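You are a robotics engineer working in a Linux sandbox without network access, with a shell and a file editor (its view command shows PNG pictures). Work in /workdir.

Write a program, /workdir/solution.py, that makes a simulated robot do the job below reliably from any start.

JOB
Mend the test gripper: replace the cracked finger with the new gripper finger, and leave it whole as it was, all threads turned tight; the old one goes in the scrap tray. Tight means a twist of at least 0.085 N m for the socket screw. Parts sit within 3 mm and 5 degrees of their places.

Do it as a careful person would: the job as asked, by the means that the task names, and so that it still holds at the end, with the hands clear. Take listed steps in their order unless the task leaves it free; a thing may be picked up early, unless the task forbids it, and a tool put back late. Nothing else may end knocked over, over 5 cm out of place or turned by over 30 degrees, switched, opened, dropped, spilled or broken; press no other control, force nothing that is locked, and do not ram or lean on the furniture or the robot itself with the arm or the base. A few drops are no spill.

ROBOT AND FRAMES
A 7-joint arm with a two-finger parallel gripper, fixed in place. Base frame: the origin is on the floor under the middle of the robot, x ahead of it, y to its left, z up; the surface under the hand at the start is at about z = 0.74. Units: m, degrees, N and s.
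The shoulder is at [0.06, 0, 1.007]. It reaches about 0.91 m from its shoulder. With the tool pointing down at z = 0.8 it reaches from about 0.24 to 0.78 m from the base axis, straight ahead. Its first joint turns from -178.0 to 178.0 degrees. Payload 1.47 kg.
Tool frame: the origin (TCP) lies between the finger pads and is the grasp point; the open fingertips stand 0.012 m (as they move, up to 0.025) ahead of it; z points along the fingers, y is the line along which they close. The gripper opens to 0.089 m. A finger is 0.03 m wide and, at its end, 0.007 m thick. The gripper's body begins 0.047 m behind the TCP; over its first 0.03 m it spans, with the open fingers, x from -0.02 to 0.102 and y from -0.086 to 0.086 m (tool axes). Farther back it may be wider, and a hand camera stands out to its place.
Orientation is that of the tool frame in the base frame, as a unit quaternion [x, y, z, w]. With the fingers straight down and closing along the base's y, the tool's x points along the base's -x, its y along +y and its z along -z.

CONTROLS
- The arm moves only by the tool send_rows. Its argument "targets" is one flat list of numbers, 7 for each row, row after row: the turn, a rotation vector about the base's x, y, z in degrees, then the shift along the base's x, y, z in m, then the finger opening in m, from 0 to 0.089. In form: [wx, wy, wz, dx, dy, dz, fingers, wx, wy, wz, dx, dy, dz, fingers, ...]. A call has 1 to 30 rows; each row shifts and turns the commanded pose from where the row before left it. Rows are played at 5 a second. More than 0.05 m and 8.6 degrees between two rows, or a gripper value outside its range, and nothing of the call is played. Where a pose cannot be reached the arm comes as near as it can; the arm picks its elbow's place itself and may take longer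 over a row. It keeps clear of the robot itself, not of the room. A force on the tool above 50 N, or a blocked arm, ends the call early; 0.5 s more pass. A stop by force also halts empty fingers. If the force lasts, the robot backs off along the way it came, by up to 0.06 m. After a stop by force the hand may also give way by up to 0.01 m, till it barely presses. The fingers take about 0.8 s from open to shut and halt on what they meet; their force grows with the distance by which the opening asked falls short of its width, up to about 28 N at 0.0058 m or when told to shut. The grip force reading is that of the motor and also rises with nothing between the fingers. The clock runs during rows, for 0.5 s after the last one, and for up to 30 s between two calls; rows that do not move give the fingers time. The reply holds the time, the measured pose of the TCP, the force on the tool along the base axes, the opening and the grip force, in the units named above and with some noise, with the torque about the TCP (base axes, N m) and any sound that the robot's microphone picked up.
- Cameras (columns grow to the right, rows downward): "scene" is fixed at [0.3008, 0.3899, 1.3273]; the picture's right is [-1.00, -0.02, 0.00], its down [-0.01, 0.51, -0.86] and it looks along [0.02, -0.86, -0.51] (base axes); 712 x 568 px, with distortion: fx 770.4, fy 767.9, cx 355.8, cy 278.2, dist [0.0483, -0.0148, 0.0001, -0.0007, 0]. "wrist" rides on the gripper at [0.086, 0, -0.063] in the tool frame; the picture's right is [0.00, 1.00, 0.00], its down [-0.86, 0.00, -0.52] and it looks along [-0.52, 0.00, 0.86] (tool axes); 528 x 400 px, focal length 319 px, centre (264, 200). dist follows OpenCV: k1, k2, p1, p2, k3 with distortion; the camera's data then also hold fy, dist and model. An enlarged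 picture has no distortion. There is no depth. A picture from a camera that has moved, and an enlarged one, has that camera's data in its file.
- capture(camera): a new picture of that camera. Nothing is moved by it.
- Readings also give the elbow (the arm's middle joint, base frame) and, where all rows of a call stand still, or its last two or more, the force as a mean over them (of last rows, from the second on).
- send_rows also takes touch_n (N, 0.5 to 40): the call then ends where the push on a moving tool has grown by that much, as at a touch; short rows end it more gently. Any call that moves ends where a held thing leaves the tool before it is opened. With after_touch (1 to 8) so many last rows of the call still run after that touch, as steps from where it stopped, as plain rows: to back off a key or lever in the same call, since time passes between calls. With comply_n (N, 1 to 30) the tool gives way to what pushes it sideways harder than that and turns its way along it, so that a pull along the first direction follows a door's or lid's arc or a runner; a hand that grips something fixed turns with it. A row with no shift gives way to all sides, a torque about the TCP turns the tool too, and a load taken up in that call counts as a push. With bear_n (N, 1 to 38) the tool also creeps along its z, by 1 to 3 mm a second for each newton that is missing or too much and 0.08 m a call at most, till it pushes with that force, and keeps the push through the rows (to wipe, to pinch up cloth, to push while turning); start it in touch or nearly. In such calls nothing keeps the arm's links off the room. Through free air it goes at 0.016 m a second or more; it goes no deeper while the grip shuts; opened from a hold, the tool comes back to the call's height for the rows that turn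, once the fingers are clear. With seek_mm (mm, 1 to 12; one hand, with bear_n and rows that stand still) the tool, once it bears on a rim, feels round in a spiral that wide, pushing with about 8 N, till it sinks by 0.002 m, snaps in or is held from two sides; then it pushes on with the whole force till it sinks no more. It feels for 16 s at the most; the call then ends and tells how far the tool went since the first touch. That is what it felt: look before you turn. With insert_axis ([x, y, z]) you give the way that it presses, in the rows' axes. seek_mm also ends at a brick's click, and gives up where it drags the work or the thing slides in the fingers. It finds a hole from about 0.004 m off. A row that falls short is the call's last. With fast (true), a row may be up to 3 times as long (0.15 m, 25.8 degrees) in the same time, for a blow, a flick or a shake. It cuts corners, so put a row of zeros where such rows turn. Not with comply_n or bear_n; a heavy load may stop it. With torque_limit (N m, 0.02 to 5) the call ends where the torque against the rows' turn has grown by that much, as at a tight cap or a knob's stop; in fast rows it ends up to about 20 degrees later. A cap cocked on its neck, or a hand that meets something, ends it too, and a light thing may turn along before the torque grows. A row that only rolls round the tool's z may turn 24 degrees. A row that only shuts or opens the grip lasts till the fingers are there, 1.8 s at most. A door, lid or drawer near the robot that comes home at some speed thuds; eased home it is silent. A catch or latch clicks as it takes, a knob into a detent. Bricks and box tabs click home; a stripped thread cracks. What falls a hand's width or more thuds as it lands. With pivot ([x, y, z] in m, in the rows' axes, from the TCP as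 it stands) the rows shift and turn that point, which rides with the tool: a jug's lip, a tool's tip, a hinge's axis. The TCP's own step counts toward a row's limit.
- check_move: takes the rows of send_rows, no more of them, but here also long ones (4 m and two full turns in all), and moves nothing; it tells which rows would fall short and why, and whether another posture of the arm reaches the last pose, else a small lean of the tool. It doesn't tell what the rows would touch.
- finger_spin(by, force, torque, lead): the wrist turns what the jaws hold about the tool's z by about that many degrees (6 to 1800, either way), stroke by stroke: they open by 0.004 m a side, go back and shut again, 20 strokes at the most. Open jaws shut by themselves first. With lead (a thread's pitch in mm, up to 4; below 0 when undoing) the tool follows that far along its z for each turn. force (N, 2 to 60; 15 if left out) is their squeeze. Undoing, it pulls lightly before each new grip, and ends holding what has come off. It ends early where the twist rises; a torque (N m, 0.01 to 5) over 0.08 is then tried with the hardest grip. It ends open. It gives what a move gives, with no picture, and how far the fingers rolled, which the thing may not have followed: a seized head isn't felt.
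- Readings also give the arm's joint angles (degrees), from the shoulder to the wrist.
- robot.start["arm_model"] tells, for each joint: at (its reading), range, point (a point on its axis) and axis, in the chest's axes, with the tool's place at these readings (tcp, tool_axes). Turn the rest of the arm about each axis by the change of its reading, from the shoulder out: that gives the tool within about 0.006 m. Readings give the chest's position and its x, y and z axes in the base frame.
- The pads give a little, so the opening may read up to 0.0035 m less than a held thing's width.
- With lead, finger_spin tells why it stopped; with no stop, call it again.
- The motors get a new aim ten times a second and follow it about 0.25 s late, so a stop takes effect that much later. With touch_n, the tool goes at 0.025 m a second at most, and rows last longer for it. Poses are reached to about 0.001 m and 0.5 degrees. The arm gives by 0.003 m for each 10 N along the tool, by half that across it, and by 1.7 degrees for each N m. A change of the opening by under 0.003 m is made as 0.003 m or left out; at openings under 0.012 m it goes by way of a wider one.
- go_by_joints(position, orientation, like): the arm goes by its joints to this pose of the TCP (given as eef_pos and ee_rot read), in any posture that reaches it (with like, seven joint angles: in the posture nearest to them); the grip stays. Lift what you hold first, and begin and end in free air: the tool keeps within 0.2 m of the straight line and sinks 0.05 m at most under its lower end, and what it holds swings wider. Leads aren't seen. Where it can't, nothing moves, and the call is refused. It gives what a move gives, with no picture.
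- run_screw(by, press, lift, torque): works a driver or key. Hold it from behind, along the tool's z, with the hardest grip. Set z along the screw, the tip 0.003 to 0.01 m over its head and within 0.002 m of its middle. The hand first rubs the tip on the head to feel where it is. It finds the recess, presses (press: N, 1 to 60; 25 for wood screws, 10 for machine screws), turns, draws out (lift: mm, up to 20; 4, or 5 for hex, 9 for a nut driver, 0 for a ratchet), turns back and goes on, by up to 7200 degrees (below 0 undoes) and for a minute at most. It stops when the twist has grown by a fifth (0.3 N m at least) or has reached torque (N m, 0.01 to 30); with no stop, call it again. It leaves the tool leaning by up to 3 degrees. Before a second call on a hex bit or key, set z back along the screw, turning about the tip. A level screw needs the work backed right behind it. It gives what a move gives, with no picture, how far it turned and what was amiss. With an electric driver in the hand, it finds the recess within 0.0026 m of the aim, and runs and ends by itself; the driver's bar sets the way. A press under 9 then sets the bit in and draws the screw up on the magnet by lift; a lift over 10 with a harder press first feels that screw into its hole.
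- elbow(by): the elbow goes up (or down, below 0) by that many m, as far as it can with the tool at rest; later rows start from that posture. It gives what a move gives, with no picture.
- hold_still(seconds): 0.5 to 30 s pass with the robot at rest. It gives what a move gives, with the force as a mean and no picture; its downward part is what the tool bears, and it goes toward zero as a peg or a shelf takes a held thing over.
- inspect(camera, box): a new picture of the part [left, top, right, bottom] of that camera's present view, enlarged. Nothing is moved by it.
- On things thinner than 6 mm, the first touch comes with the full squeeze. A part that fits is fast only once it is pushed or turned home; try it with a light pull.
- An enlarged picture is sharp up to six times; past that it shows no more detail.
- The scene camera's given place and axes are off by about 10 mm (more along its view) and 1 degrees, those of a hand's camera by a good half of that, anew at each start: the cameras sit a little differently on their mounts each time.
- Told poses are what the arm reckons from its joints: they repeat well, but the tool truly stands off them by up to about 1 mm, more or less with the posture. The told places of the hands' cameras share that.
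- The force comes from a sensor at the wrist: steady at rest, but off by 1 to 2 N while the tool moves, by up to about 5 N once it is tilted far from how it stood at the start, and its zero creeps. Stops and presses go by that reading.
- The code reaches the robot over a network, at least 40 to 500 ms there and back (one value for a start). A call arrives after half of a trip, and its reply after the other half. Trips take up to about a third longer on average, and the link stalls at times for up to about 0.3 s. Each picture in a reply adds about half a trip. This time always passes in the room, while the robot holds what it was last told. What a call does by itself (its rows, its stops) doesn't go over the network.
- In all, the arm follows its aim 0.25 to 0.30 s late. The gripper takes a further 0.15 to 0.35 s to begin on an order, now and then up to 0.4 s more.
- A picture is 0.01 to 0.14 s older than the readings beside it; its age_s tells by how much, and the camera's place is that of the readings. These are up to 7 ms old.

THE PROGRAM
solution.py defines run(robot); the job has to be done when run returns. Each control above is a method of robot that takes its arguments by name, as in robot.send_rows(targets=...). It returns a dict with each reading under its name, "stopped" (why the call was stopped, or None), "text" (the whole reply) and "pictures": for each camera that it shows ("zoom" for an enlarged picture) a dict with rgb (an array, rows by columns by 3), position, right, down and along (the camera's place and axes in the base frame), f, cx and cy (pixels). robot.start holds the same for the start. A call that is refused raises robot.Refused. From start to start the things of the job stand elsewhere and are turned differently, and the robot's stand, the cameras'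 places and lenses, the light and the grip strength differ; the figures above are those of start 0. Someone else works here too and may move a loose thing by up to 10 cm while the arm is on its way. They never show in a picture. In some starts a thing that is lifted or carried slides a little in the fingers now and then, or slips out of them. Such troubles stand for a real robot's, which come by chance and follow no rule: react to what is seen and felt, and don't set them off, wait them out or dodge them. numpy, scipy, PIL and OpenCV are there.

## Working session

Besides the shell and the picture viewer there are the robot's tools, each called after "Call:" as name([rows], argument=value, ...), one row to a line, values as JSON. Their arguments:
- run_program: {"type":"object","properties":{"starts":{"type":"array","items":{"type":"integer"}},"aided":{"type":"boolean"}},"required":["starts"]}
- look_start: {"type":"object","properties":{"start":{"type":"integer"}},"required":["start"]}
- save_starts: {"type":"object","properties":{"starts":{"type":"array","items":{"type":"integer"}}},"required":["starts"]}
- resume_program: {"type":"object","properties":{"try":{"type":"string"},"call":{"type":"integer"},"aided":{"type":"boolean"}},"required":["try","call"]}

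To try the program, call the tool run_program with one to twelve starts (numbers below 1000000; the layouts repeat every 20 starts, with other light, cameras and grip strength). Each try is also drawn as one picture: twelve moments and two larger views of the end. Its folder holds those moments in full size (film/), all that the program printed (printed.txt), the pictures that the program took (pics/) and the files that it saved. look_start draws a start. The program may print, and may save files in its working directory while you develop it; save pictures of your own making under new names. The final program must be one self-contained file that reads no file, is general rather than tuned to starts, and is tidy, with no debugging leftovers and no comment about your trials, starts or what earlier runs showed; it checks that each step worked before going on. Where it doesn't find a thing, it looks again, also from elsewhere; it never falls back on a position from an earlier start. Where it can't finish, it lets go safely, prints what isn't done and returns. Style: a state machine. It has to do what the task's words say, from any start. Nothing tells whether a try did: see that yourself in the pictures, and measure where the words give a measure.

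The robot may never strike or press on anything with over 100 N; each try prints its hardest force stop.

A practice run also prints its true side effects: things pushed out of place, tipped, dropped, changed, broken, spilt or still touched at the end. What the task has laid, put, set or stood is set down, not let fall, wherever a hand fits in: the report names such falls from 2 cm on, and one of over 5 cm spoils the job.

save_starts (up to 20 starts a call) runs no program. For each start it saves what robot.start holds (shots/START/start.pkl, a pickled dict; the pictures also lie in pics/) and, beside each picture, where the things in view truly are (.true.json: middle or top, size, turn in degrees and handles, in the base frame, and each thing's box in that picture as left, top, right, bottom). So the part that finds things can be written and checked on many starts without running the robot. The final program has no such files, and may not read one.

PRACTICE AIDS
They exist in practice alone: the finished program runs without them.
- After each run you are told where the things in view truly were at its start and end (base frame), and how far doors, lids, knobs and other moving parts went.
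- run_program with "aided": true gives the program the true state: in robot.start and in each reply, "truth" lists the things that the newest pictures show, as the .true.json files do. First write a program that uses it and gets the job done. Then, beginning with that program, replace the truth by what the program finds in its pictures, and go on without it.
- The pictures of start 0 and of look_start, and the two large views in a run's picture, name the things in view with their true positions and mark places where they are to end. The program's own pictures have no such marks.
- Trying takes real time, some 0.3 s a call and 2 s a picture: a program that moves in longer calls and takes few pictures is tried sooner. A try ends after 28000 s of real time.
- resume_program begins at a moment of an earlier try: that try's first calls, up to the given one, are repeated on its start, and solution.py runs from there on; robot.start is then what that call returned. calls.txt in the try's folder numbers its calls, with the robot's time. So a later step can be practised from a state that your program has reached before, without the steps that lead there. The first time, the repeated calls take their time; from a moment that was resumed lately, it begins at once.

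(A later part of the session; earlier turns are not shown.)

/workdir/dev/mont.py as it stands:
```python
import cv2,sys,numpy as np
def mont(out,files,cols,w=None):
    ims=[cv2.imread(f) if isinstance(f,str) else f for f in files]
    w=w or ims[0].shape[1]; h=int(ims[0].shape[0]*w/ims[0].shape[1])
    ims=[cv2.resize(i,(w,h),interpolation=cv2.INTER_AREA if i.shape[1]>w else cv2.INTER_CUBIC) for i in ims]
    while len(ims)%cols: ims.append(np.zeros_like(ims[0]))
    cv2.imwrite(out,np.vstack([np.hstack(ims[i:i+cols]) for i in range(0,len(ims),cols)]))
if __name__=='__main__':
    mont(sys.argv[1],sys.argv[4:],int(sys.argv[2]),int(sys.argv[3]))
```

```bash
cd /workdir; cat src/i_key.py; 
```

```text
# ---------------------------------------------------------------- working the screws with the key

UNDO, DO_UP = 1, -1     # senses of turning, anticlockwise from above


class Driver:
    """Turns a screw stroke by stroke. Between strokes the key stands in the socket while the hand swings back."""

    def __init__(self, work, screw, sense):
        self.work, self.arm, self.screw, self.sense = work, work.arm, screw, sense
        self.top = screw.pose(0, 0, SCREW_LENGTH)
        self.turned = 0.0

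    def socket(self):
        """Where the key's tip should be by now."""
        top = np.clip(self.top[2] + self.sense * self.turned / 360 * PITCH, SEAT, SEAT + FREE)
        return np.array([*self.top[:2], top - SOCKET])

    def key_yaw(self, offset):
        """The key's heading when the tool heads some degrees off straight out."""
        return self.arm.bearing(self.top) + offset - self.work.hold.yaw

    def offsets(self):
        """The ends of the longest run of tool headings at which the key can stand upright on the screw."""
        fits, runs = self.work.fitting(HANDLE_WIDTH), [[]]
        for offset in range(-150, 151, 15):
            if fits(self.work.tool_for(Pose.flat(self.top, self.key_yaw(offset)))):
                runs[-1].append(offset)
            else:
                runs.append([])
        run = max(runs, key=len)
        if len(run) < 6:
            raise Trouble("there is no room to turn the key")
        return run[0], run[-1]

    def aim(self, yaw):
        """Brings the tip over the screw, and measures the head from there."""
        work = self.work
        work.travel(work.tool_for(Pose.flat(self.top + HOVER * UP, yaw)))
        guess = Pose(self.top - SCREW_LENGTH * UP, np.eye(3))
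        screw, share = fit_shape([work.look(self.top, 0.04)], screw_shape()[:1], lambda d: guess.shifted([*d, 0]), 2, 0.002)
        if share > 0.6:
            self.top = screw(0, 0, SCREW_LENGTH)

    def swing(self, degrees):
        """Turns the key about its tip while pressing it down; tells whether the twist rose."""
        pivot = self.work.held_pose().p - self.arm.pose.p
        return self.arm.twist(degrees, 7.5, bear_n=4, insert_axis=[0, 0, -1], pivot=pivot.tolist(), torque_limit=0.12)

    def feel(self, low, high):
        """Presses the key on and turns it to and fro, until it has sunk in and drives; gives how deep it is."""
        def room(way):
            return min(high + self.arm.wrist if way > 0 else -self.arm.wrist - low, self.arm.wrist_room(way))

        self.arm.play([(np.zeros(3), np.zeros(3))] * 4, bear_n=4, insert_axis=[0, 0, -1])
        way, depth = max((1, -1), key=room), 0.0
        for _ in range(6):
            way, sunk = way if room(way) > 30 else -way, depth > 0.0027
            stiff = self.swing(way * min(40 if sunk else 75, room(way)))
            depth = self.top[2] - self.work.held_pose().p[2]
            if stiff or sunk or not 0.0006 < depth < 0.0054:
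                break
        return depth

    def enter(self):
        """Sets the key into the socket."""
        work, (low, high) = self.work, self.offsets()
        yaw = self.key_yaw(np.clip(-self.arm.wrist, low, high))
        if not work.gauged:
            work.gauge_key(yaw)
        work.gauged = False
        self.aim(yaw)
        for hop in HOPS[:7]:
            work.settle(Pose.flat(self.top + 0.7 * hop + 0.008 * UP, work.held_pose().yaw))
            depth = self.feel(low, high)
            if 0.0027 < depth < 0.0054:
                return
            self.arm.shift(0.012 * UP)
            if not -0.001 < depth < 0.0027:
                break
        raise Trouble(f"the key did not go into {self.screw.name}")

    def let_go(self):
        """Leaves the key standing and raises the hand clear of it."""
        self.work.let_go(self.work.held_pose(), OPEN)
        self.arm.move(Pose(self.socket() + (KEY_LENGTH + 0.03) * UP, tool_down(self.arm.pose.yaw)))

    def regrip(self, skew):
        """Takes hold of the handle as far back as the wrist goes; the closing jaws may turn it by up to `skew`."""
        work, arm, sense = self.work, self.arm, self.sense
        self.let_go()

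        def swing_back():
            room = arm.wrist_room(-sense)
            ahead = (sense * (arm.pose.yaw - work.key.pose.yaw) - room) % 180
            back = room if ahead <= skew else room - (180 - ahead)
            if abs(back) > 3:
                arm.twist(-sense * back, 24)

        swing_back()
        key = work.see_standing_key(self.socket(), SOCKET)
        leaning = not standing(key, 3.5)
        skew = 4 if leaning else skew
        swing_back()
        upright = Pose.flat(self.socket(), key.yaw + wrap(arm.pose.yaw - key.yaw, 180))
        if leaning:
            grip = key_grip(key, wrap(arm.pose.yaw - upright.yaw))
            arm.move(grip.nudged([0, 0, 0, 0, 0, -0.03]), grip, step=0.01)
            work.grasp(work.key, HANDLE_WIDTH)
            arm.move(work.tool_for(upright), step=0.004)
        else:
            arm.move(Pose(self.socket() + KEY_LENGTH * UP, tool_down(arm.pose.yaw)), step=0.015)
            work.key.pose = upright.nudged([0, -key.R[2, 0], 0, 0, 0, 0])
            work.grasp(work.key, HANDLE_WIDTH)
        self.turned += sense * wrap(upright.yaw - key.yaw)

    def stroke(self, degrees, per_row, limit):
        """Turns by so much at most, as far as the wrist goes; tells whether the twist rose by `limit` before."""
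        wrist, degrees = self.arm.wrist, min(degrees, self.arm.wrist_room(self.sense))
        stiff = self.arm.twist(self.sense * degrees, per_row, bear_n=3, torque_limit=limit)
        self.turned += abs(self.arm.wrist - wrist) * self.arm.gearing
        self.screw.pose = Pose(self.socket() + (SOCKET - SCREW_LENGTH) * UP, self.screw.pose.R)
        return stiff

    def undo(self):
        needed = (SEAT + FREE - self.top[2]) / PITCH * 360 + 180
        while self.turned < needed:
            self.regrip(26)
            if self.stroke(needed - self.turned + 40, 24, 0.6):
                raise Trouble(f"{self.screw.name} does not turn")

    def do_up(self):
        """Runs the screw in, more gently near its seat, and then pulls it tight."""
        brisk = (self.top[2] - SEAT) / PITCH * 360 - 450
        while self.turned < brisk + 1800:
            early = self.turned < brisk
            self.regrip(26 if early else 4)
            if self.stroke(360, 24 if early else 12, 0.12):
                for _ in range(8):
                    if abs(self.arm.torque[2]) < TIGHT and self.arm.wrist_room(self.sense) > 0:
                        self.arm.twist(self.sense * 4, 4)
                if abs(self.arm.torque[2]) >= TIGHT:
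                    self.arm.twist(-self.sense * 6, 6)
                    return
        raise Trouble(f"{self.screw.name} does not come tight")

    def withdraw(self, stowable=None):
        """Draws the key out. If it goes back to its block next, it is first taken in a hold that is stowable."""
        work = self.work
        if stowable:
            self.let_go()
            self.arm.twist(wrap(work.key.pose.yaw - self.arm.bearing(self.top), 180) + self.arm.wrist, 24)
            key, fits = work.see_standing_key(self.socket(), SOCKET), work.fitting(HANDLE_WIDTH + PLAY)
            grip = first(handle_grips(key, self.arm.pose.yaw), lambda grip: fits(grip) and stowable(grip.inverse() * key))
            work.take(work.key, grip or key_grip(key, 180 * (abs(wrap(key.yaw - self.arm.pose.yaw)) > 90)), HANDLE_WIDTH)
        self.arm.shift(0.015 * UP, step=0.005)
        work.gauged = True
```

```bash
cd /workdir; cat src/j_job.py; 
```

```text
# ---------------------------------------------------------------- the job

# Where the lettering is in the tool frame, and the tool's heading (from straight out) and pitch.
CALIBRATION_VIEWS = (((0.04, 0, 0.12), 0, 10), ((0.04, 0.06, 0.12), 0, 10), ((0.04, -0.06, 0.12), 0, 10),
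                     ((0, 0, 0.11), 85, 25), ((0, 0, 0.10), 85, 0), ((0, 0, 0.05), 0, 0),
                     ((0, 0, 0.09), -85, 0), ((0.04, 0.02, 0.11), -85, 25))
FINGER_SLIDES = list(product((-0.003, 0, 0.003), (0, 0.004, 0.008), (0, -6, 6)))
FRONT, REAR = HOLES


class Job(Workplace):
    """The state machine. Each state is a method that returns the next one; plan picks it from how things stand."""

    def run(self):
        state, troubles = self.find_gripper, Counter()
        for _ in range(400):
            try:
                state, troubles[state.__name__] = state(), 0
            except (Trouble, self.robot.Refused) as trouble:
                print(f"{state.__name__}: {trouble}")
                if isinstance(trouble, Dropped):
                    self.note_loss()
                troubles[state.__name__] += 1
                state = None if troubles[state.__name__] > 9 else self.plan if self.old.pose else state
            if state is None:
                break
        self.clear_hand()
        print("\n".join(f"not done: {what}" for what in self.left_to_do()) or "done")

    def plan(self):
        if self.held is self.key:
            if self.arm.held_width != HANDLE_WIDTH or not self.screws_that_are("seated", "started"):
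                return self.stow_key
            return self.undo if self.screws_that_are("seated") else self.tighten
        if self.held:
            return {self.old: self.scrap_old, self.new: self.fit_new}.get(self.held, self.insert_screw)
        if self.first_that_is("unknown"):
            return self.check_thing
        if self.first_that_is("astray"):
            return self.fetch_stray
        if self.new.place == "bench" and not self.handy(self.fitting(FINGER_WIDTH + PLAY, but=self.new), self.new.pose):
            return self.turn_new
        if self.screws_that_are("seated", "started"):
            return self.take_key
        if self.screws_that_are("free", "parked"):
            return self.take_screw
        if self.old.place == "channel":
            return self.take_old
        return self.take_new if self.new.place == "bench" else self.finish

    def first_that_is(self, place):
        return first(self.things, lambda thing: thing.place == place)

    def left_to_do(self):
        goals = [(self.old, "tray", "is not in the scrap tray"), (self.new, "channel", "is not fitted"),
                 *((screw, "tight", "is not tight in the new finger") for screw in self.screws.values()),
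                 (self.key, "block", "is not back in its block")]
        return [f"{thing.name} {words}" for thing, place, words in goals if thing.place != place]

    def note_loss(self):
        self.held.place, self.held.lost_at = "unknown", self.held_pose().p
        self.held = self.arm.held_width = None

    @property
    def seat(self):
        """A finger's pose in the channel."""
        return self.frame.shifted(CHANNEL * UP)

    # ---- getting to know the bench

    def find_gripper(self):
        scene = View(self.robot.capture(camera="scene")["pictures"]["scene"])
        rough, score = search([scene], GRIPPER_MARKS, [0.3, 0], 0.8, 0.012)
        if score < 0.35:
            self.arm.unwind(Pose(turn(UP, 25) @ self.arm.pose.p, tool_down(self.arm.bearing(self.arm.pose.p) + 25)))
            raise Trouble("the test gripper is not to be seen")
        self.arm.unwind(Pose(rough(-0.05, 0, 0.34), tool_down(rough.yaw)))
        self.arm.move(Pose(rough(-0.05, 0, 0.31), tool_down(rough.yaw, 28)))
        self.gripper.pose, score = search([self.look()], GRIPPER_MARKS, rough.p, 0.15, 0.006)
        if score < 0.45:
            raise Trouble("the test gripper is not where it seemed")
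        self.backdrop.pose = self.frame
        return self.calibrate

    def calibrate(self):
        """Works out how the hand's camera sits, from views of the lettering on the test gripper."""
        lettering, views = Pose(self.frame(0.052, 0.034, 0.052), self.frame.R), []
        for ahead, yaw, pitch in CALIBRATION_VIEWS:
            self.travel(holding(lettering.p, ahead, self.arm.bearing(lettering.p) + yaw, pitch))
            views.append(self.look())
        self.eye.error, lettering, misfit = fit_mount(views, lettering)
        self.gripper.pose = Pose.flat(lettering(-0.052, -0.034, 0) * [1, 1, 0] + BENCH * UP, self.frame.yaw)
        if misfit > 0.0008:
            raise Trouble("the views of the lettering do not agree")
        return self.survey

    def survey(self):
        self.earlier = views = self.overview()
        plate, share = self.fit_flat(views, self.gripper.shape, self.frame, 0.005)
        if share < 0.4:
            raise Trouble("the test gripper's plate cannot be made out")
        self.gripper.pose = Pose(self.frame.p, plate.R)
        for thing in (self.tray, self.block, self.new):
            self.find(thing, views)
        sightings = [[along_sight(eye, tip, SEAT - SCREW_LENGTH).p for eye, tip in sights]
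                     for sights in self.sight_screws().values()]
        from_each_side = np.mean(sightings, 0)
        middle = from_each_side.mean(0)
        self.eye.error[3:] += (middle - from_each_side[-1]) @ self.eye.pose.R
        self.gripper.pose = Pose([*middle[:2], BENCH], self.frame.R)
        self.old.pose = self.seat
        for x, screw in self.screws.items():
            screw.pose = Pose(self.frame(x, 0, SEAT - SCREW_LENGTH - BENCH), self.frame.R)
        return self.plan

    def sight_screws(self):
        """Looks at the screws in the test gripper from two sides; gives for each its (camera, tip) from either."""
        middle = self.frame(0, 0, SEAT - BENCH)
        sights = {x: [] for x in self.screws_that_are("seated", "free", "started", "tight")}
        for side in sorted((-90, 90), key=lambda side: side * self.arm.wrist):
            self.travel(holding(middle, (0, 0, 0.13), self.frame.yaw + side))
            view = self.look(middle, 0.06)
            for x in sights:
                screw, guess = self.screws[x], Pose(self.frame(x, 0, SEAT - SCREW_LENGTH - BENCH + FREE / 2), self.frame.R)
                places = [lambda d, hop=hop: guess.shifted([*(d + hop), 0]) for hop in product((-0.003, 0, 0.003), repeat=2)]
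                tip, share = fit_best([view], screw_shape()[:1], places, 2, 0.002)
                if share < 0.5:
                    if self.old.pose:
                        screw.place, screw.pose, screw.lost_at = "unknown", guess, guess.p
                    raise Trouble(f"{screw.name} cannot be made out")
                sights[x].append((view.pose.p - (SCREW_LENGTH - HEAD / 2) * UP, tip))
        return sights

    def measure_screws(self):
        """Finds where the screws in the test gripper are; gives how far each stands above its seat."""
        rises = {}
        for x, sights in self.sight_screws().items():
            seated, free = (np.array([along_sight(*sight, SEAT - SCREW_LENGTH + z).p for sight in sights]) for z in (0, FREE))
            apart, closing = np.diff(seated, axis=0)[0], np.diff(free - seated, axis=0)[0]
            share = -apart @ closing / (closing @ closing)
            self.screws[x].pose = Pose(np.mean(seated + share * (free - seated), 0), self.frame.R)
            rises[x] = share * FREE
        return rises

    # ---- the key

    def stow_pose(self, hold):
        """An upright pose of the key in its block that a hold reaches, or None.

        Held by the handle, the key goes in as it stood; held by the shaft, as nearly so as the arm allows.
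        """
        fits, rest = self.fitting(HANDLE_WIDTH + PLAY, but=self.key), self.key_at_rest()
        skews = [0] if abs(hold.R[1, 1]) > 0.7 else [0] + [side * skew for skew in range(15, 91, 15) for side in (1, -1)]

        def swing(pose):
            return abs(wrap((pose * hold.inverse()).yaw - self.arm.bearing(rest.p)) + self.arm.wrist)

        poses = [pose for skew in skews
                 for pose in sorted((Pose.flat(rest.p, rest.yaw + skew + flip) for flip in (0, 180)), key=swing)]
        return first(poses, lambda pose: fits(*(pose.shifted(z * UP) * hold.inverse() for z in (0.008, 0.05)))
                     and first(handle_grips(pose, 0), lambda grip: fits(grip, grip.shifted(0.04 * UP))))

    def stowable(self, hold):
        """Whether a hold on the handle reaches the block, even after the key has slid and tilted a little."""
        return all(self.stow_pose(Pose([0, 0, 0.012], turn([0, 1, 0], tilt)) * hold) for tilt in (-4, 4))

    def take_key(self):
        def grip():
            fits = self.fitting(HANDLE_WIDTH + PLAY, but=self.key)
            return sure(first(handle_grips(self.key.pose, self.frame.yaw), lambda pose: fits(pose, pose.shifted(0.05 * UP))))

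        if self.screws_that_are("started"):
            self.measure_screws()
        self.arm.open(OPEN)
        self.travel(grip().shifted(0.05 * UP))
        self.confirm(self.block, (0, 0, BLOCK_TOP), 0.15)
        self.see_standing_key(self.key_at_rest().p, BLOCK_TOP - KEY_REST)
        self.take(self.key, grip(), HANDLE_WIDTH)
        self.arm.shift(self.key.pose.R[:, 2] * 0.036, step=0.01)
        return self.plan

    def undo(self):
        return self.drive(UNDO, "seated", "free")

    def tighten(self):
        return self.drive(DO_UP, "started", "tight")

    def drive(self, sense, before, after):
        todo = self.screws_that_are(before)
        driver = Driver(self, self.screws[todo[0]], sense)
        driver.enter()
        driver.undo() if sense == UNDO else driver.do_up()
        driver.screw.place = after
        driver.withdraw(self.stowable if len(todo) == 1 else None)
        return self.plan

    def stow_key(self):
        depth, by_handle = BLOCK_TOP - KEY_REST, self.arm.held_width == HANDLE_WIDTH
        rest = sure(self.stow_pose(self.hold))
        if by_handle:
            self.travel(self.tool_for(rest.shifted(0.045 * UP - 0.016 * self.block.pose.R[:, 0])))
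            self.confirm(self.block, (0, 0, BLOCK_TOP), 0.15)
            self.see_held_key()
            rest = Pose(self.key_at_rest().p, rest.R)
        else:
            self.travel(self.tool_for(rest.shifted((depth + HOVER) * UP)))
        if not self.sink(rest.shifted(depth * UP), depth, 7 if by_handle else 19):
            self.arm.shift(0.012 * UP)
            if not by_handle:
                self.set_aside()
            raise Trouble("the key did not go into its block")
        if self.held_pose().p[2] > rest.p[2] + 0.008:
            self.arm.shift(-depth * UP, step=0.003, touch=6)
        self.release(rest)
        return self.plan

    # ---- the screws

    def take_screw(self):
        self.glance()
        x = self.screws_that_are("parked", "free")[0]
        screw, parked = self.screws[x], self.screws[x].place == "parked"
        if parked:
            self.arm.open(HEAD_WIDTH + PLAY)
            self.travel(screw_grip(self.new.pose, REAR, x).shifted(0.05 * UP))
            self.confirm(self.new, (-0.02, 0, TANG), 0.13)
            screw.pose = self.new.pose * Pose.flat([REAR, 0, 0], 0)
        else:
            for other, rise in self.measure_screws().items():
                if rise < FREE * 0.7:
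                    self.screws[other].place = "seated"
                    raise Trouble(f"{self.screws[other].name} is still in its thread")
        finger, hole = (self.new.pose, REAR) if parked else (self.seat, x)
        self.take(screw, screw_grip(finger, hole, x).shifted((screw.pose.p - finger(hole, 0, 0)) * [1, 1, 0]), HEAD_WIDTH)
        self.new.shape = finger_shape("blue", self.screws_that_are("new finger"))
        self.lift(0.016, "parked" if parked else "seated")
        return self.plan

    def mouth_for(self, screw, hold):
        """The pose in which a screw enters the new finger from a hold, or None.

        Pitched pads have room only at the rear hole; the front screw is parked there, to be taken again upright.
        """
        x, pitched = first(self.screws, lambda x: self.screws[x] is screw), hold.R[2, 2] > -0.97
        if pitched and self.screws[REAR].place != "new finger":
            x = REAR
        fits = self.fitting(HEAD_WIDTH + PLAY, but=self.new)
        ahead = self.new.pose.yaw - hold.inverse().yaw
        poses = [Pose.flat(self.new.pose(x, 0, TANG), ahead + skew) for skew in (0, 25, -25, 50, -50, 75, -75)]
        return first(poses, lambda pose: fits(*(pose.shifted(z * UP) * hold.inverse() for z in (-0.006, 0.03))))

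    def insert_screw(self):
        pitched = self.hold.R[2, 2] > -0.97
        mouth = sure(self.mouth_for(self.held, self.hold))
        if not pitched:
            stances = [self.tool_for(mouth.shifted(self.new.pose.R @ [-0.005, y, z])) for z in (0.024, 0.04) for y in (-0.025, 0.025)]
            self.travel(first(stances, self.fitting(HEAD_WIDTH)) or stances[-1])
            self.confirm(self.new, (-0.02, 0, TANG), 0.13)
            self.see_held_screw()
            mouth = sure(self.mouth_for(self.held, self.hold))
        self.travel(self.tool_for(mouth.shifted((HOVER + 0.011 * (not pitched)) * UP)))
        if not self.sink(mouth, TANG, 19 if pitched else 7):
            self.arm.shift(0.012 * UP)
            name = self.held.name
            if pitched:
                self.set_aside()
            raise Trouble(f"{name} did not go into the new finger")
        self.release(mouth.shifted(-TANG * UP))
        return self.plan

    def see_held_screw(self):
        """Measures the held screw. One camera cannot tell a slide from an offset, but an offset can only be small."""
        view = self.eye.look(self.held_pose().p, 0.04)
        seen = self.fit_held([view], self.slid([(x, 0, 0) for x in (0, -0.003, 0.003)]), (0.05, 20), 0.003)
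        eye = self.arm.pose.local(view.pose.p)
        share = (np.clip(seen.p[0], self.hold.p[0] - 0.001, self.hold.p[0] + 0.001) - eye[0]) / (seen.p - eye)[0]
        self.hold = Pose((eye + share * (seen.p - eye)) * [1, 0, 1], self.hold.R)

    # ---- the fingers

    def take_old(self):
        self.glance()
        self.take(self.old, finger_grip(self.seat), FINGER_WIDTH)
        self.lift(0.015, "channel")
        return self.plan

    def tray_pose(self, hold):
        """A pose of the cracked finger in the tray that a hold reaches, or None."""
        fits = self.fitting(FINGER_WIDTH + PLAY, but=self.tray)
        yaw = self.frame.yaw + wrap(self.tray.pose.yaw - self.frame.yaw, 180)
        poses = [self.old.lying(self.tray.pose(0, 0, 0.003), yaw + flip, roll) for roll in (0, 90, 180, 270) for flip in (0, 180)]
        poses.sort(key=lambda pose: abs(wrap((pose * hold.inverse()).yaw - self.frame.yaw)))
        return first(poses, lambda pose: abs((pose * hold.inverse()).R[2, 1]) < 0.3
                     and fits(*(pose.shifted(z * UP) * hold.inverse() for z in (0, 0.05))))

    def scrap_old(self):
        self.travel(self.tool_for(sure(self.tray_pose(self.hold)).shifted(0.045 * UP)))
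        self.confirm(self.tray, (0, 0, 0.02), 0.25)
        self.lay(sure(self.tray_pose(self.hold)))
        return self.plan

    @staticmethod
    def handy(fits, finger):
        """Whether the new finger, lying so, can be given its screws and be picked up for fitting."""
        grips = [finger_grip(finger), finger_grip(finger).shifted(0.06 * UP), *(screw_grip(finger, x, x) for x in HOLES)]
        return standing(finger, 5) and fits(*grips)

    def turn_new(self):
        """Lays the new finger where it is handy."""
        fits = self.fitting(FINGER_WIDTH + PLAY, but=self.new)
        self.travel(sure(first([grip.shifted(0.06 * UP) for grip in finger_grips(self.new.pose)], fits)))
        self.confirm(self.new, (-0.03, 0, TANG), 0.17)
        self.lay_anew(self.new, finger_grips(self.new.pose), FINGER_WIDTH, lambda rest: self.handy(fits, rest))
        return self.plan

    def take_new(self):
        self.glance()
        self.travel(finger_grip(self.new.pose).shifted(0.06 * UP))
        self.confirm(self.new, (-0.03, 0, TANG), 0.17)
        self.take(self.new, finger_grip(self.new.pose), FINGER_WIDTH)
        self.lift(0.015, "bench")
        return self.plan

    def fit_new(self):
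        self.new.shape = finger_shape("blue", HOLES, hang=FREE)
        self.travel(self.tool_for(Pose(self.seat(-0.01, -0.05, 0.02), self.seat.R)))
        views = [self.eye.look(), self.eye.look(self.held_pose().p, 0.09)]
        hold = self.fit_held(views, self.slid(FINGER_SLIDES), (0.05, 0.05), 0.003)
        if np.abs(hold(self.new.corners) - self.hold(self.new.corners)).max() > 0.0025:
            self.hold = Pose(hold.p * [1, 0, 1], hold.R)
        above = Pose(self.seat(-0.001, 0, 0), self.seat.R)
        self.travel(self.tool_for(above.shifted((FREE + HOVER) * UP)))
        self.settle(above.shifted((FREE + HOVER) * UP))
        self.arm.shift(-(FREE + HOVER + 0.006) * UP, step=0.003, touch=3)
        if self.held_pose().p[2] > self.seat.p[2] + 0.012:
            self.arm.shift(0.01 * UP)
            raise Trouble("the new finger did not go into its channel")
        self.press_home()
        return self.plan

    def press_home(self):
        """Works the held new finger down into its channel and up to the end stop, and lets go."""
        if self.held_pose().p[2] > self.seat.p[2] + 0.0015:
            wiggle = [(0, 1), (0, -1), (0, -1), (-1, 0), (0, 1), (0, 1), (0, -1), (1, 0), (0, 0)]
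            self.arm.play([(np.zeros(3), self.seat.R[:, :2] @ step * 0.0006) for step in wiggle for _ in range(2)],
                          bear_n=5, insert_axis=[0, 0, -1])
        self.arm.shift(0.003 * self.seat.R[:, 0], step=0.001, touch=3)
        self.new.shape = finger_shape("blue", self.screws_that_are("new finger"))
        self.release(self.seat)

    # ---- checking what has been set down, and fetching what has fallen

    def check_thing(self):
        """Finds a thing that has left the hand, and names its place."""
        thing = self.first_that_is("unknown")
        self.locate(thing)
        name_place = {self.key: self.key_place, self.old: self.old_place, self.new: self.new_place}
        thing.place = name_place.get(thing, self.screw_place)(thing)
        return self.plan

    def key_place(self, key):
        rest = self.key_at_rest()
        if standing(key.pose, 8) and np.linalg.norm(key.pose.p - rest.p) < 0.008 and abs(wrap(key.pose.yaw - rest.yaw, 180)) < 15:
            return "block"
        if abs(key.pose.R[2, 2]) < 0.9:
            key.pose = levelled(key.pose)
        return "astray"

    def old_place(self, old):
        return "tray" if np.all(np.abs(self.tray.pose.local(old.pose(old.corners))) < (0.076, 0.051, 0.036)) else "astray"

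    def new_place(self, new):
        """A finger that has been handled may have lost its screws, so those are checked next."""
        new.shape = finger_shape("blue")
        for x in self.screws_that_are("new finger", "parked"):
            screw = self.screws[x]
            screw.pose = new.pose * Pose.flat([REAR if screw.place == "parked" else x, 0, 0], 0)
            screw.place, screw.lost_at = "unknown", screw.pose.p
        if np.abs(new.pose(new.corners) - self.seat(new.corners)).max() < 0.0025 and standing(new.pose, 4):
            new.pose = self.seat
            return "channel"
        if standing(new.pose, 4) and new.pose.p[2] < BENCH + 0.0025:
            new.pose = Pose.flat([*new.pose.p[:2], BENCH], new.pose.yaw)
            return "bench"
        return "astray"

    def screw_place(self, screw):
        def inside(finger, hole):
            middle = finger.pose.local(screw.pose(0, 0, SCREW_LENGTH - HEAD / 2))
            return finger.pose.R[:, 2] @ screw.pose.R[:, 2] > 0.9 and np.hypot(middle[0] - hole, middle[1]) < 0.003

        x = first(self.screws, lambda x: self.screws[x] is screw)
        if self.old.place == "channel" and inside(self.old, x):
            return "free"
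        if self.new.place == "channel" and inside(self.new, x):
            return "started"
        if inside(self.new, x) or inside(self.new, REAR):
            place, screw.pose = "new finger" if inside(self.new, x) else "parked", None
            self.new.shape = finger_shape("blue", self.screws_that_are("new finger") + [x if place == "new finger" else REAR])
            return place
        screw.pose = levelled(screw.pose)
        return "astray"

    def fetch_stray(self):
        """Picks up a thing that lies astray. If no grip on it is of use, it is first laid so that there is one."""
        thing = self.first_that_is("astray")
        pose = thing.pose
        if thing is self.new:
            if np.linalg.norm(pose.p - self.seat.p) < 0.007 and np.linalg.norm(turn_between(pose.R, self.seat.R)) < 15:
                self.take(thing, finger_grip(self.seat).shifted(0.003 * UP), FINGER_WIDTH)
                self.press_home()
            else:
                fits = self.fitting(FINGER_WIDTH + PLAY, but=thing)
                self.lay_anew(thing, finger_grips(pose), FINGER_WIDTH, lambda rest: self.handy(fits, rest))
            return self.plan
        if thing is self.old:
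            width, goal, grips = FINGER_WIDTH, self.tray_pose, finger_grips
            useful = grips
        elif thing is self.key and standing(pose, 25):
            width, goal = HANDLE_WIDTH, self.stow_pose
            grips = useful = partial(handle_grips, yaw=self.frame.yaw)
        elif thing is self.key:
            width, goal = SHAFT_WIDTH, self.stow_pose
            grips = partial(rod_grips, spots=(0.05, 0.035, 0.02, 0.008), inset=0.005, pitches=(0, 20, 45, -20))
            useful = partial(rod_grips, spots=[0.054], inset=0.005, pitches=(45, 55, 35))
        else:
            width, goal = HEAD_WIDTH, partial(self.mouth_for, thing)
            grips = partial(rod_grips, spots=[SCREW_LENGTH - HEAD / 2], inset=0.004, pitches=(0, 20, 45, -20))
            useful = partial(grips, pitches=(0, 60, 55))
        fits = self.fitting(width + PLAY, but=thing)

        def useful_grip(pose):
            return first(useful(pose), lambda grip: fits(grip, grip.shifted(0.04 * UP)) and goal(grip.inverse() * pose))

        if useful_grip(pose):
            self.take(thing, useful_grip(pose), width)
            self.lift(0.015, "unknown")
        else:
            self.lay_anew(thing, grips(pose), width, useful_grip)
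        return self.plan

    def rolls(self, thing):
        return FINGER_ROLLS if thing.fall is FINGER_FALL else ROD_ROLLS

    def lay_anew(self, thing, grips, width, good):
        """Moves a thing to a free spot where it lies `good`."""
        fits = self.fitting(width + PLAY, but=thing)
        for grip in grips:
            poses = fits(grip, grip.shifted(0.04 * UP)) and self.free_spot(thing, grip.inverse() * thing.pose, self.rolls(thing), good)
            if poses:
                self.take(thing, grip, width)
                self.lift(0.015, "unknown")
                return self.lay(*poses)
        raise Trouble(f"the hand cannot get at {thing.name}")

    def set_aside(self):
        """Lays the held thing on a free spot."""
        self.lay(*sure(self.free_spot(self.held, self.hold, self.rolls(self.held), lambda rest: True)))

    # ---- the end

    def finish(self):
        for x, rise in self.measure_screws().items():
            if rise > 0.0012:
                self.screws[x].place = "started"
                raise Trouble(f"{self.screws[x].name} is not down on its seat")

    def clear_hand(self):
        """Sets down whatever the hand still holds, and raises it."""
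        try:
            if self.held:
                self.set_aside()
            self.arm.shift(0.03 * UP)
            if self.frame:
                self.travel(Pose(self.frame(-0.08, 0, 0.28), tool_down(self.frame.yaw)))
        except (Trouble, self.robot.Refused) as trouble:
            print(f"clear_hand: {trouble}")
            if self.held and not isinstance(trouble, Dropped):
                self.arm.shift(-0.2 * UP, step=0.005, touch=3)
                self.release(self.held_pose())


def run(robot):
    Job(robot).run()
```

```bash
cd /workdir; cat dev/tail.py; cat dev/dry.py; cat dev/off.py dev/fv.py dev/lg.py
```

```text
# ================================================================ dev only
import json, pickle, traceback
DEV = dict(n=0, tag='', T={}, looks=[], fits=[], t=0.0)
NOTE = open('notes.txt', 'w')
def note(*a):
    NOTE.write(f"[{DEV['n']} t{DEV['t']:.0f}] " + ' '.join(str(x) for x in a) + '\n'); NOTE.flush()
def mm(v): return np.round(np.asarray(v) * 1000, 1).tolist()
class Logged:
    def __init__(s, robot):
        s._r = robot; s.start = robot.start; s.Refused = robot.Refused; s.f = open('log.jsonl', 'w')
    def __getattr__(s, name):
        fn = getattr(s._r, name)
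        def call(**k):
            r = fn(**k); DEV['n'] += 1; DEV['t'] = r.get('t', DEV['t']); T = {}
            for t in r.get('truth', []) or []: T.setdefault(t['name'], []).append(t)
            DEV['T'].update(T); DEV['last'] = r
            d = {a: b for a, b in r.items() if a != 'pictures'}
            s.f.write(json.dumps({'n': DEV['n'], 'tag': DEV['tag'], 'call': name, 'args': k, 'reply': d}, default=lambda x: np.asarray(x).tolist()) + '\n'); s.f.flush()
            for l in r.get('text', '').split('\n'):
                if 'heard' in l: note('  ', l[:80])
            return r
        return call
_look = Eye.look
def look(self, at=None, width=None):
    v = _look(self, at, width); v.n = DEV['n']; p = list(DEV['last']['pictures'].values())[0]
    DEV['looks'].append(dict(n=v.n, tag=DEV['tag'], cam={k: x for k, x in p.items() if k != 'rgb'}, cal=self.error.copy(), tool=(self.arm.pose.p, self.arm.pose.R), gap=self.arm.gap, truth=DEV['last'].get('truth'),
                             hold=(JOB.held.name, JOB.hold.p, JOB.hold.R) if JOB.held else None, frame=(JOB.frame.p, JOB.frame.R) if JOB.frame else None))
    return v
Eye.look = look
_fit = fit_shape
def fit_shape(views, parts, place, count, reach, prior=None):
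    pose, share = _fit(views, parts, place, count, reach, prior)
    if not DEV.get('quiet'): keep(views, parts, pose, share)
    return pose, share
def keep(views, parts, pose, share):
    DEV['fits'].append(dict(n=DEV['n'], tag=DEV['tag'], share=share, pose=(pose.p, pose.R), px=[(v.n, np.concatenate([v.project(pose(p)) for _, p, _ in outline(v, pose, parts)] + [np.zeros((0, 2))]).astype(np.float16)) for v in views]))
    DEV['share'] = share
_best = fit_best
def fit_best(views, parts, *a):
    DEV['quiet'] = True; pose, share = _best(views, parts, *a); DEV['quiet'] = False
    keep(views, parts, pose, share); return pose, share
_search = search
def search(views, marks, *a, **k):
    pose, score = _search(views, marks, *a, **k); DEV['score'] = score
    if len(views) > 1 or marks is GRIPPER_MARKS: note('  search', marks[0][0], round(score, 2))
    return pose, score
_mount = fit_mount
def fit_mount(*a):
    r = _mount(*a); note('  cal', mm(r[0]), 'worst', mm(r[2]), 'z', mm(r[1].p[2])); return r
def spy(cls, name, after=None):
    fn = getattr(cls, name)
    def call(self, *a, **k):
        r = fn(self, *a, **k)
        try: note('  ', name, after(self, r, *a) if after else '')
        except Exception as e: note('  ', name, 'spy failed', repr(e))
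        return r
    setattr(cls, name, call)
def state(name):
    fn = getattr(Job, name)
    def call(self):
        DEV['tag'] = name
        if name != 'plan': note(name.upper())
        try: return fn(self)
        except Exception as e: note('!!', type(e).__name__, e); raise
    call.__name__ = name; setattr(Job, name, call)
lean = lambda R: np.round(np.degrees(R[:2, 2]), 1).tolist()
def true_hold(job):
    n = {'the hex key': 'hex key', 'the new finger': 'gripper finger', 'the cracked finger': 'cracked finger'}.get(job.held.name, 'socket screw')
    if n not in DEV['T']: return ''
    c = min((np.array(t['centre']) for t in DEV['T'][n]), key=lambda c: np.linalg.norm(c - job.arm.pose.p))
    return f'true centre {mm(job.arm.pose.local(c))}'
spy(Workplace, 'fit_held', lambda s, r, *a: f"{mm(r.p)} was {mm(s.hold.p)} lean {lean(r.R)} q{DEV['share']:.2f} {true_hold(s)}")
spy(Workplace, 'handle_slide', lambda s, r, *a: mm(r))
spy(Driver, 'aim', lambda s, r, *a: f"{mm(s.work.frame.local(s.top))} q{DEV['share']:.2f}")
spy(Workplace, 'lower', lambda s, r, *a: mm(r))
spy(Workplace, 'touched_at', lambda s, r, *a: mm(s.hold.p))
spy(Workplace, 'confirm', lambda s, r, t, *a: f"{t.name} {mm(s.frame.local(t.pose.p))} y{wrap(t.pose.yaw - s.frame.yaw):.1f} q{DEV['share']:.2f}")
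spy(Workplace, 'find', lambda s, r, t, *a: f"{t.name} {mm(s.frame.local(t.pose.p))} y{wrap(t.pose.yaw - s.frame.yaw):.1f} q{[round(f['share'], 2) for f in DEV['fits'][-2:]]}")
spy(Job, 'measure_screws', lambda s, r: f"{[mm(s.frame.local(s.screws[x].pose.p) - [x, 0, 0.023]) for x in r]}  yaw {s.frame.yaw:.2f}")
spy(Job, 'sight_screws', lambda s, r: f"{[[mm(s.frame.local(along_sight(*q, SEAT - SCREW_LENGTH).p) - [x, 0, 0.023])[:2] for q in r[x]] for x in r]}")
spy(Job, 'see_standing_key', lambda s, r, *a: f"lean {lean(r.R)} s{DEV['score']:.2f} q{DEV['share']:.2f} true tilt {DEV['T'].get('hex key', [{}])[0].get('tilt')}")
spy(Driver, 'swing', lambda s, r, *a: f"{a} stiff {r} tip {mm((s.work.held_pose().p - s.top) @ s.work.frame.R)} F{s.arm.force.tolist()}")
spy(Driver, 'stroke', lambda s, r, *a: f"stiff {r} turned {s.turned:.0f} tip {mm(s.work.held_pose().p - s.socket())} F{s.arm.force.tolist()} T{s.arm.torque[2]}")
spy(Driver, 'do_up', lambda s, r: f"T{s.arm.torque[2]}")
for name in [n for n, f in vars(Job).items() if callable(f) and getattr(f, '__code__', None) and f.__code__.co_argcount == 1 and n not in ('screws_that_are', 'run', 'left_to_do', 'note_loss', 'measure_screws', 'sight_screws') and f.__name__ != 'call']: state(name)
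def run(robot):
    global JOB
    JOB = Job(Logged(robot))
    try: JOB.run()
    except Exception: print(traceback.format_exc()[-330:])
    finally: pickle.dump({k: DEV[k] for k in ('looks', 'fits')}, open('meta.pkl', 'wb')); print('t', DEV['t'], 'calls', DEV['n'])
# kinematic dry run: vision and touch are stubbed; checks the flow, reach and clearances for all layouts
exec(open('/workdir/dev/off.py').read())
import traceback
def truth(s):
    T={}
    for f in glob.glob(f'/workdir/shots/{s}/pics/*.true.json'):
        for t in json.load(open(f))['things']: T.setdefault(t['name'],[]).append(t)
    return T
KEYS={1:None,4:(0.1476,-0.1394,-89.7),6:(0.05,-0.16,-80),9:(0.1,-0.17,-90),10:(0.05,-0.16,-90),12:(0.05,-0.16,-90),16:(0.084,-0.163,-94),19:(0.1,-0.16,-90)}
class Bot:
    class Refused(Exception): pass
    def __init__(s,n):
        s.start=pickle.load(open(f'/workdir/shots/{n}/start.pkl','rb')); s.P=Pose(s.start['eef_pos'],Rotation.from_quat(s.start['ee_rot']).as_matrix()); s.gap=0.089; s.t=0; s.bad=[]; s.free=True; s.tq=0
    def reply(s,stop=None):
        q=s.job.arm.posture(s.P) if not s.free else None
        w=q[6] if q is not None else wrap(s.job.arm.bearing(s.P.p)-s.P.yaw)
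        return {'eef_pos':s.P.p,'ee_rot':Rotation.from_matrix(s.P.R).as_quat(),'ft_force':[0,0,0],'wrist_torque':[0,0,s.tq],'finger_gap':s.gap,'joint angles':[0]*6+[w],'stopped':stop,'text':''}
    def go_by_joints(s,position,orientation,like): s.P=Pose(position,Rotation.from_quat(orientation).as_matrix()); s.free=False; return s.reply()
    def capture(s,camera): return {'pictures':s.start['pictures']}
    def send_rows(s,targets,pivot=None,**k):
        rows=np.reshape(targets,(-1,7)); assert 1<=len(rows)<=30; s.t+=len(rows)*0.2+1.1; j=s.job; stop=None; s.tq=0
        piv=s.P.p+pivot if pivot else None
        for r in rows:
            roll=np.linalg.norm(np.cross(r[:3],s.P.R[:,2]))<0.1 and not r[3:6].any()
            assert np.linalg.norm(r[:3])<=(24.01 if roll else 8.6) and np.linalg.norm(r[3:6])<=0.05,r
            R=Rotation.from_rotvec(r[:3],degrees=True).as_matrix(); s.P=Pose((s.P.p if piv is None else piv+R@(s.P.p-piv))+r[3:6],R@s.P.R)
            if not s.free and not roll:
                q=j.arm.posture(s.P)
                if q is None or q[5]<5 or abs(q[6])>176: s.bad.append((s.tag,np.round(j.frame.local(s.P.p),3).tolist() if j.frame else 0,None if q is None else np.round(q[4:]).tolist()))
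        s.gap=rows[-1,6] or s.width
        if 'bear_n' in k and pivot: s.P=s.P.shifted(UP*(s.drv.top[2]-SOCKET-j.held_pose().p[2]+j.arm.pose.p[2]-s.P.p[2]))
        if k.get('torque_limit')==0.12 and not pivot and s.drv.turned>1700: stop='asked'; s.tq=0.25
        if 'touch_n' in k and s.tag=='stow_key' and s.P.p[2]<j.arm.pose.p[2]-0.02: s.P=s.P.shifted(0.006*UP)
        return s.reply(stop)
def dry(n,verbose=False):
    T=truth(n); F=true_fixture(T); bot=Bot(n); j=bot.job=Job(bot); j.gripper.pose=j.backdrop.pose=F
    t=T['gripper finger'][0]; P=Pose.flat([*t['centre'][:2],BENCH],t['yaw']+90); NF=Pose(P(0.037,-0.003,0),P.R)
    if 'hex key' in T: k=T['hex key'][0]; B=Pose.flat([*k['centre'][:2],BENCH],k['yaw']); B=Pose(B(-KEY_HOLE,0,0),B.R)
    else: B=F*Pose.flat([*KEYS[n][:2],0],KEYS[n][2])
    G=globals()
    def search(views,marks,around,*a):
        m=marks[0][0]
        if marks is GRIPPER_MARKS: return F,1
        if m=='red' and len(views)==1: return Pose.flat(around,j.key.pose.yaw),1
        return {'blue':NF,'cream':B,'red':F*Pose.flat([-0.021,0.204,0],0)}[m],1
    G['search']=search
    def fit(views,parts,place,count,*a):
        if count==2:
            g=place(np.zeros(2))
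            if j.held: return g,1
            x=min(HOLES,key=lambda x:abs(F.local(g.p)[0]-x)); up=FREE*(j.screws[x].place in('free','started'))
            return along_sight(views[0].pose.p-0.018*UP,g.shifted((up-FREE/2)*UP),g.p[2]),1
        return place(np.zeros(count)),1
    G['fit_shape']=fit; G['fit_best']=lambda v,p,pl,*a:fit(v,p,pl[len(pl)//2] if len(pl)!=27 else pl[10],*a); G['fit_mount']=lambda v,g:(np.zeros(6),g,0)
    class V: pass
    def look(at=None,width=None): v=V(); v.hand=[]; v.pose=j.eye.pose; return v
    j.eye.look=look
    grasp=j.grasp
    def g(thing,width):
        bot.width=width; grasp(thing,width)
    j.grasp=g
    lower=j.lower
    def lo(pose,*a):
        r=lower(pose,*a)
        if bot.tag=='fit_new' or a[0]==0.008: bot.P=bot.P.shifted(-r*UP); j.arm.note(bot.reply()); return 0
        return r
    j.lower=lo; j.see_held_key=j.check_handle=lambda:None
    class D(Driver0):
        def __init__(s,*a): super().__init__(*a); bot.drv=s
    G['Driver']=D; seq=[]
    state=j.find_gripper
    try:
        while state:
            bot.tag=state.__name__; state=state()
            if bot.tag!='plan': seq.append(bot.tag)
            if bot.tag=='take_key': seq.append(f"<{np.degrees(np.arcsin(j.hold.R[0,2])):.0f},{wrap(j.arm.pose.yaw-F.yaw):.0f}>")
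            if bot.tag=='turn_new': seq.append(f"<{np.round(F.local(j.new.pose.p),2)[:2]},{wrap(j.new.pose.yaw-F.yaw):.0f}>")
            if len(seq)>40: break
    except Trouble as e: seq.append(f'!! {bot.tag} {e}')
    except Exception: print(traceback.format_exc()[-600:])
    print(n,f't{bot.t:.0f}',' '.join(x for x in seq if x[0] in '<!' or x in('finish','turn_new','give_up')),j.left_to_do(),len(bot.bad),bot.bad[:3])
Driver0=Driver
for n in map(int,sys.argv[1:]) if sys.argv[1:] else range(20): dry(n)
# offline helpers
import glob,sys,pickle,json,time
for f in sorted(glob.glob('/workdir/src/*.py')): exec(open(f).read())
sys.path.insert(0,'/workdir/dev')
from mont import mont
def true_fixture(T):
    cf=T['cracked finger'][0]; yaw=cf['yaw']+90; f=Pose.flat([*cf['centre'][:2],BENCH],yaw)
    return Pose.flat(f(0.037,-0.003,0),yaw)
def load(run,n,cal=None):
    r=pickle.load(open(f'{run}/{n}.pkl','rb')); cam,p=list(r['pictures'].items())[0]
    v=View(p,(r.get('cal',np.zeros(6)) if cal is None else cal) if p['position'][2]<1.25 else np.zeros(6))
    v.tool=Pose(*r['tool']) if 'tool' in r else None; v.gap=r.get('gap'); v.T={}
    if v.tool is not None and v.gap is not None: v.hand=[Part(None,v.tool(b)) for b in hand_shape(v.gap)[:6]]
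    for t in r.get('truth') or []: v.T.setdefault(t['name'],[]).append(t)
    return v
def draw(v,pose=None,parts=(),k=2,hand=False):
    im=cv2.resize(np.clip(v.rgb[:,:,::-1],0,255).astype(np.uint8),None,fx=k,fy=k,interpolation=cv2.INTER_CUBIC)
    if pose is not None:
        for look,pts,n in outline(v,pose,parts):
            for q in v.project(pose(pts)) if len(pts) else []: cv2.circle(im,tuple(int(round((c+0.5)*k-0.5)) for c in q),1,(0,255,255),-1)
    for h in v.hand if hand else []: cv2.polylines(im,[np.int32((cv2.convexHull(np.float32(v.project(h.corners)))+0.5)*k)],True,(255,0,255),1)
    return im
# fv.py RUN cols width n1 n2 ... : draws the last fit made with the picture of call n (n+ = best fit)
exec(open('/workdir/dev/off.py').read())
def picture(run,n):
    m=pickle.load(open(f'/workdir/runs/{run}/meta.pkl','rb')); i=[l['n'] for l in m['looks']].index(n)
    return cv2.imread([f for f in sorted(glob.glob(f'/workdir/runs/{run}/pics/*.png'),key=lambda f:int(f.split('/')[-1].split('_')[0])) if '/000_' not in f and 'scene' not in f][i])
def view(run,n):
    m=pickle.load(open(f'/workdir/runs/{run}/meta.pkl','rb')); l=[l for l in m['looks'] if l['n']==n][0]
    v=View(dict(l['cam'],rgb=picture(run,n)[:,:,::-1]),l['cal']); v.tool=Pose(*l['tool']); v.meta=l; v.T={}
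    v.hand=[Part(None,v.tool(b)) for b in hand_shape(l['gap'])[:6]]
    for t in l['truth'] or []: v.T.setdefault(t['name'],[]).append(t)
    return v
if __name__=='__main__':
    ims=[]; run=sys.argv[1]
    for a in sys.argv[4:]:
        if ':' in a: run,a=a.split(':')
        m=pickle.load(open(f'/workdir/runs/{run}/meta.pkl','rb'))
        n=int(a); im=cv2.resize(picture(run,n),None,fx=2,fy=2,interpolation=cv2.INTER_CUBIC)
        fs=[(f['share'],px) for f in m['fits'] for k,px in f['px'] if k==n]
        for f in fs[-3:]:
            for q in np.float32(f[1]): cv2.circle(im,tuple(int(round((c+0.5)*2-0.5)) for c in q),2,(0,255,255),-1)
        cv2.putText(im,f"{run[4:]} {n} {fs[-1][0]:.2f}" if fs else f'{run[4:]} {n}',(8,36),0,1.2,(255,0,255),2); ims.append(im)
    mont('/workdir/dev/m.png',ims,int(sys.argv[2]),int(sys.argv[3]))
import json,sys,numpy as np
from scipy.spatial.transform import Rotation as Rot
run=sys.argv[1]; a,b=int(sys.argv[2]),int(sys.argv[3]); names=sys.argv[4:] 
for l in open(f'/workdir/runs/{run}/log.jsonl'):
    e=json.loads(l); r=e['reply']
    if not a<=e['n']<=b or 'eef_pos' not in r: continue
    R=Rot.from_quat(r['ee_rot']).as_matrix(); p=np.array(r['eef_pos'])
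    opt={k:v for k,v in e['args'].items() if k not in('targets','position','orientation','like')}
    s=f"{e['n']} {e['tag'][:12]} t{r['t']} r{len(e['args'].get('targets',[]))//7} {' '.join(f'{k[:4]}={v}' for k,v in opt.items())} p{np.round(p*1000,1).tolist()} y{np.degrees(np.arctan2(R[1,0],R[0,0])):.0f} F{r['ft_force']} T{r['wrist_torque']} g{r['finger_gap']*1000:.1f}"
    for t in r.get('truth',[]):
        for n in names:
            if n=='q': continue
            if n.lstrip('@') in t['name']:
                c=np.array(t['centre']); s+=f" |{t['name'][:5]} {np.round(((c-p)@R if n[0]=='@' else c)*1000).astype(int).tolist()} y{t['yaw']:.0f} t{t['tilt']}"
    if 'q' in names: s+=' q'+str(r['joint angles'])
    odd=[x for x in r['text'].split('\n') if not x.startswith(('t:','eef_pos','ee_rot','ft_force','mean force','wrist_torque','finger_gap','grip_force','joint angles','elbow','joints allow','chest'))]
    print(s,' '.join(odd)[:int(__import__('os').environ.get('W',90))])
```

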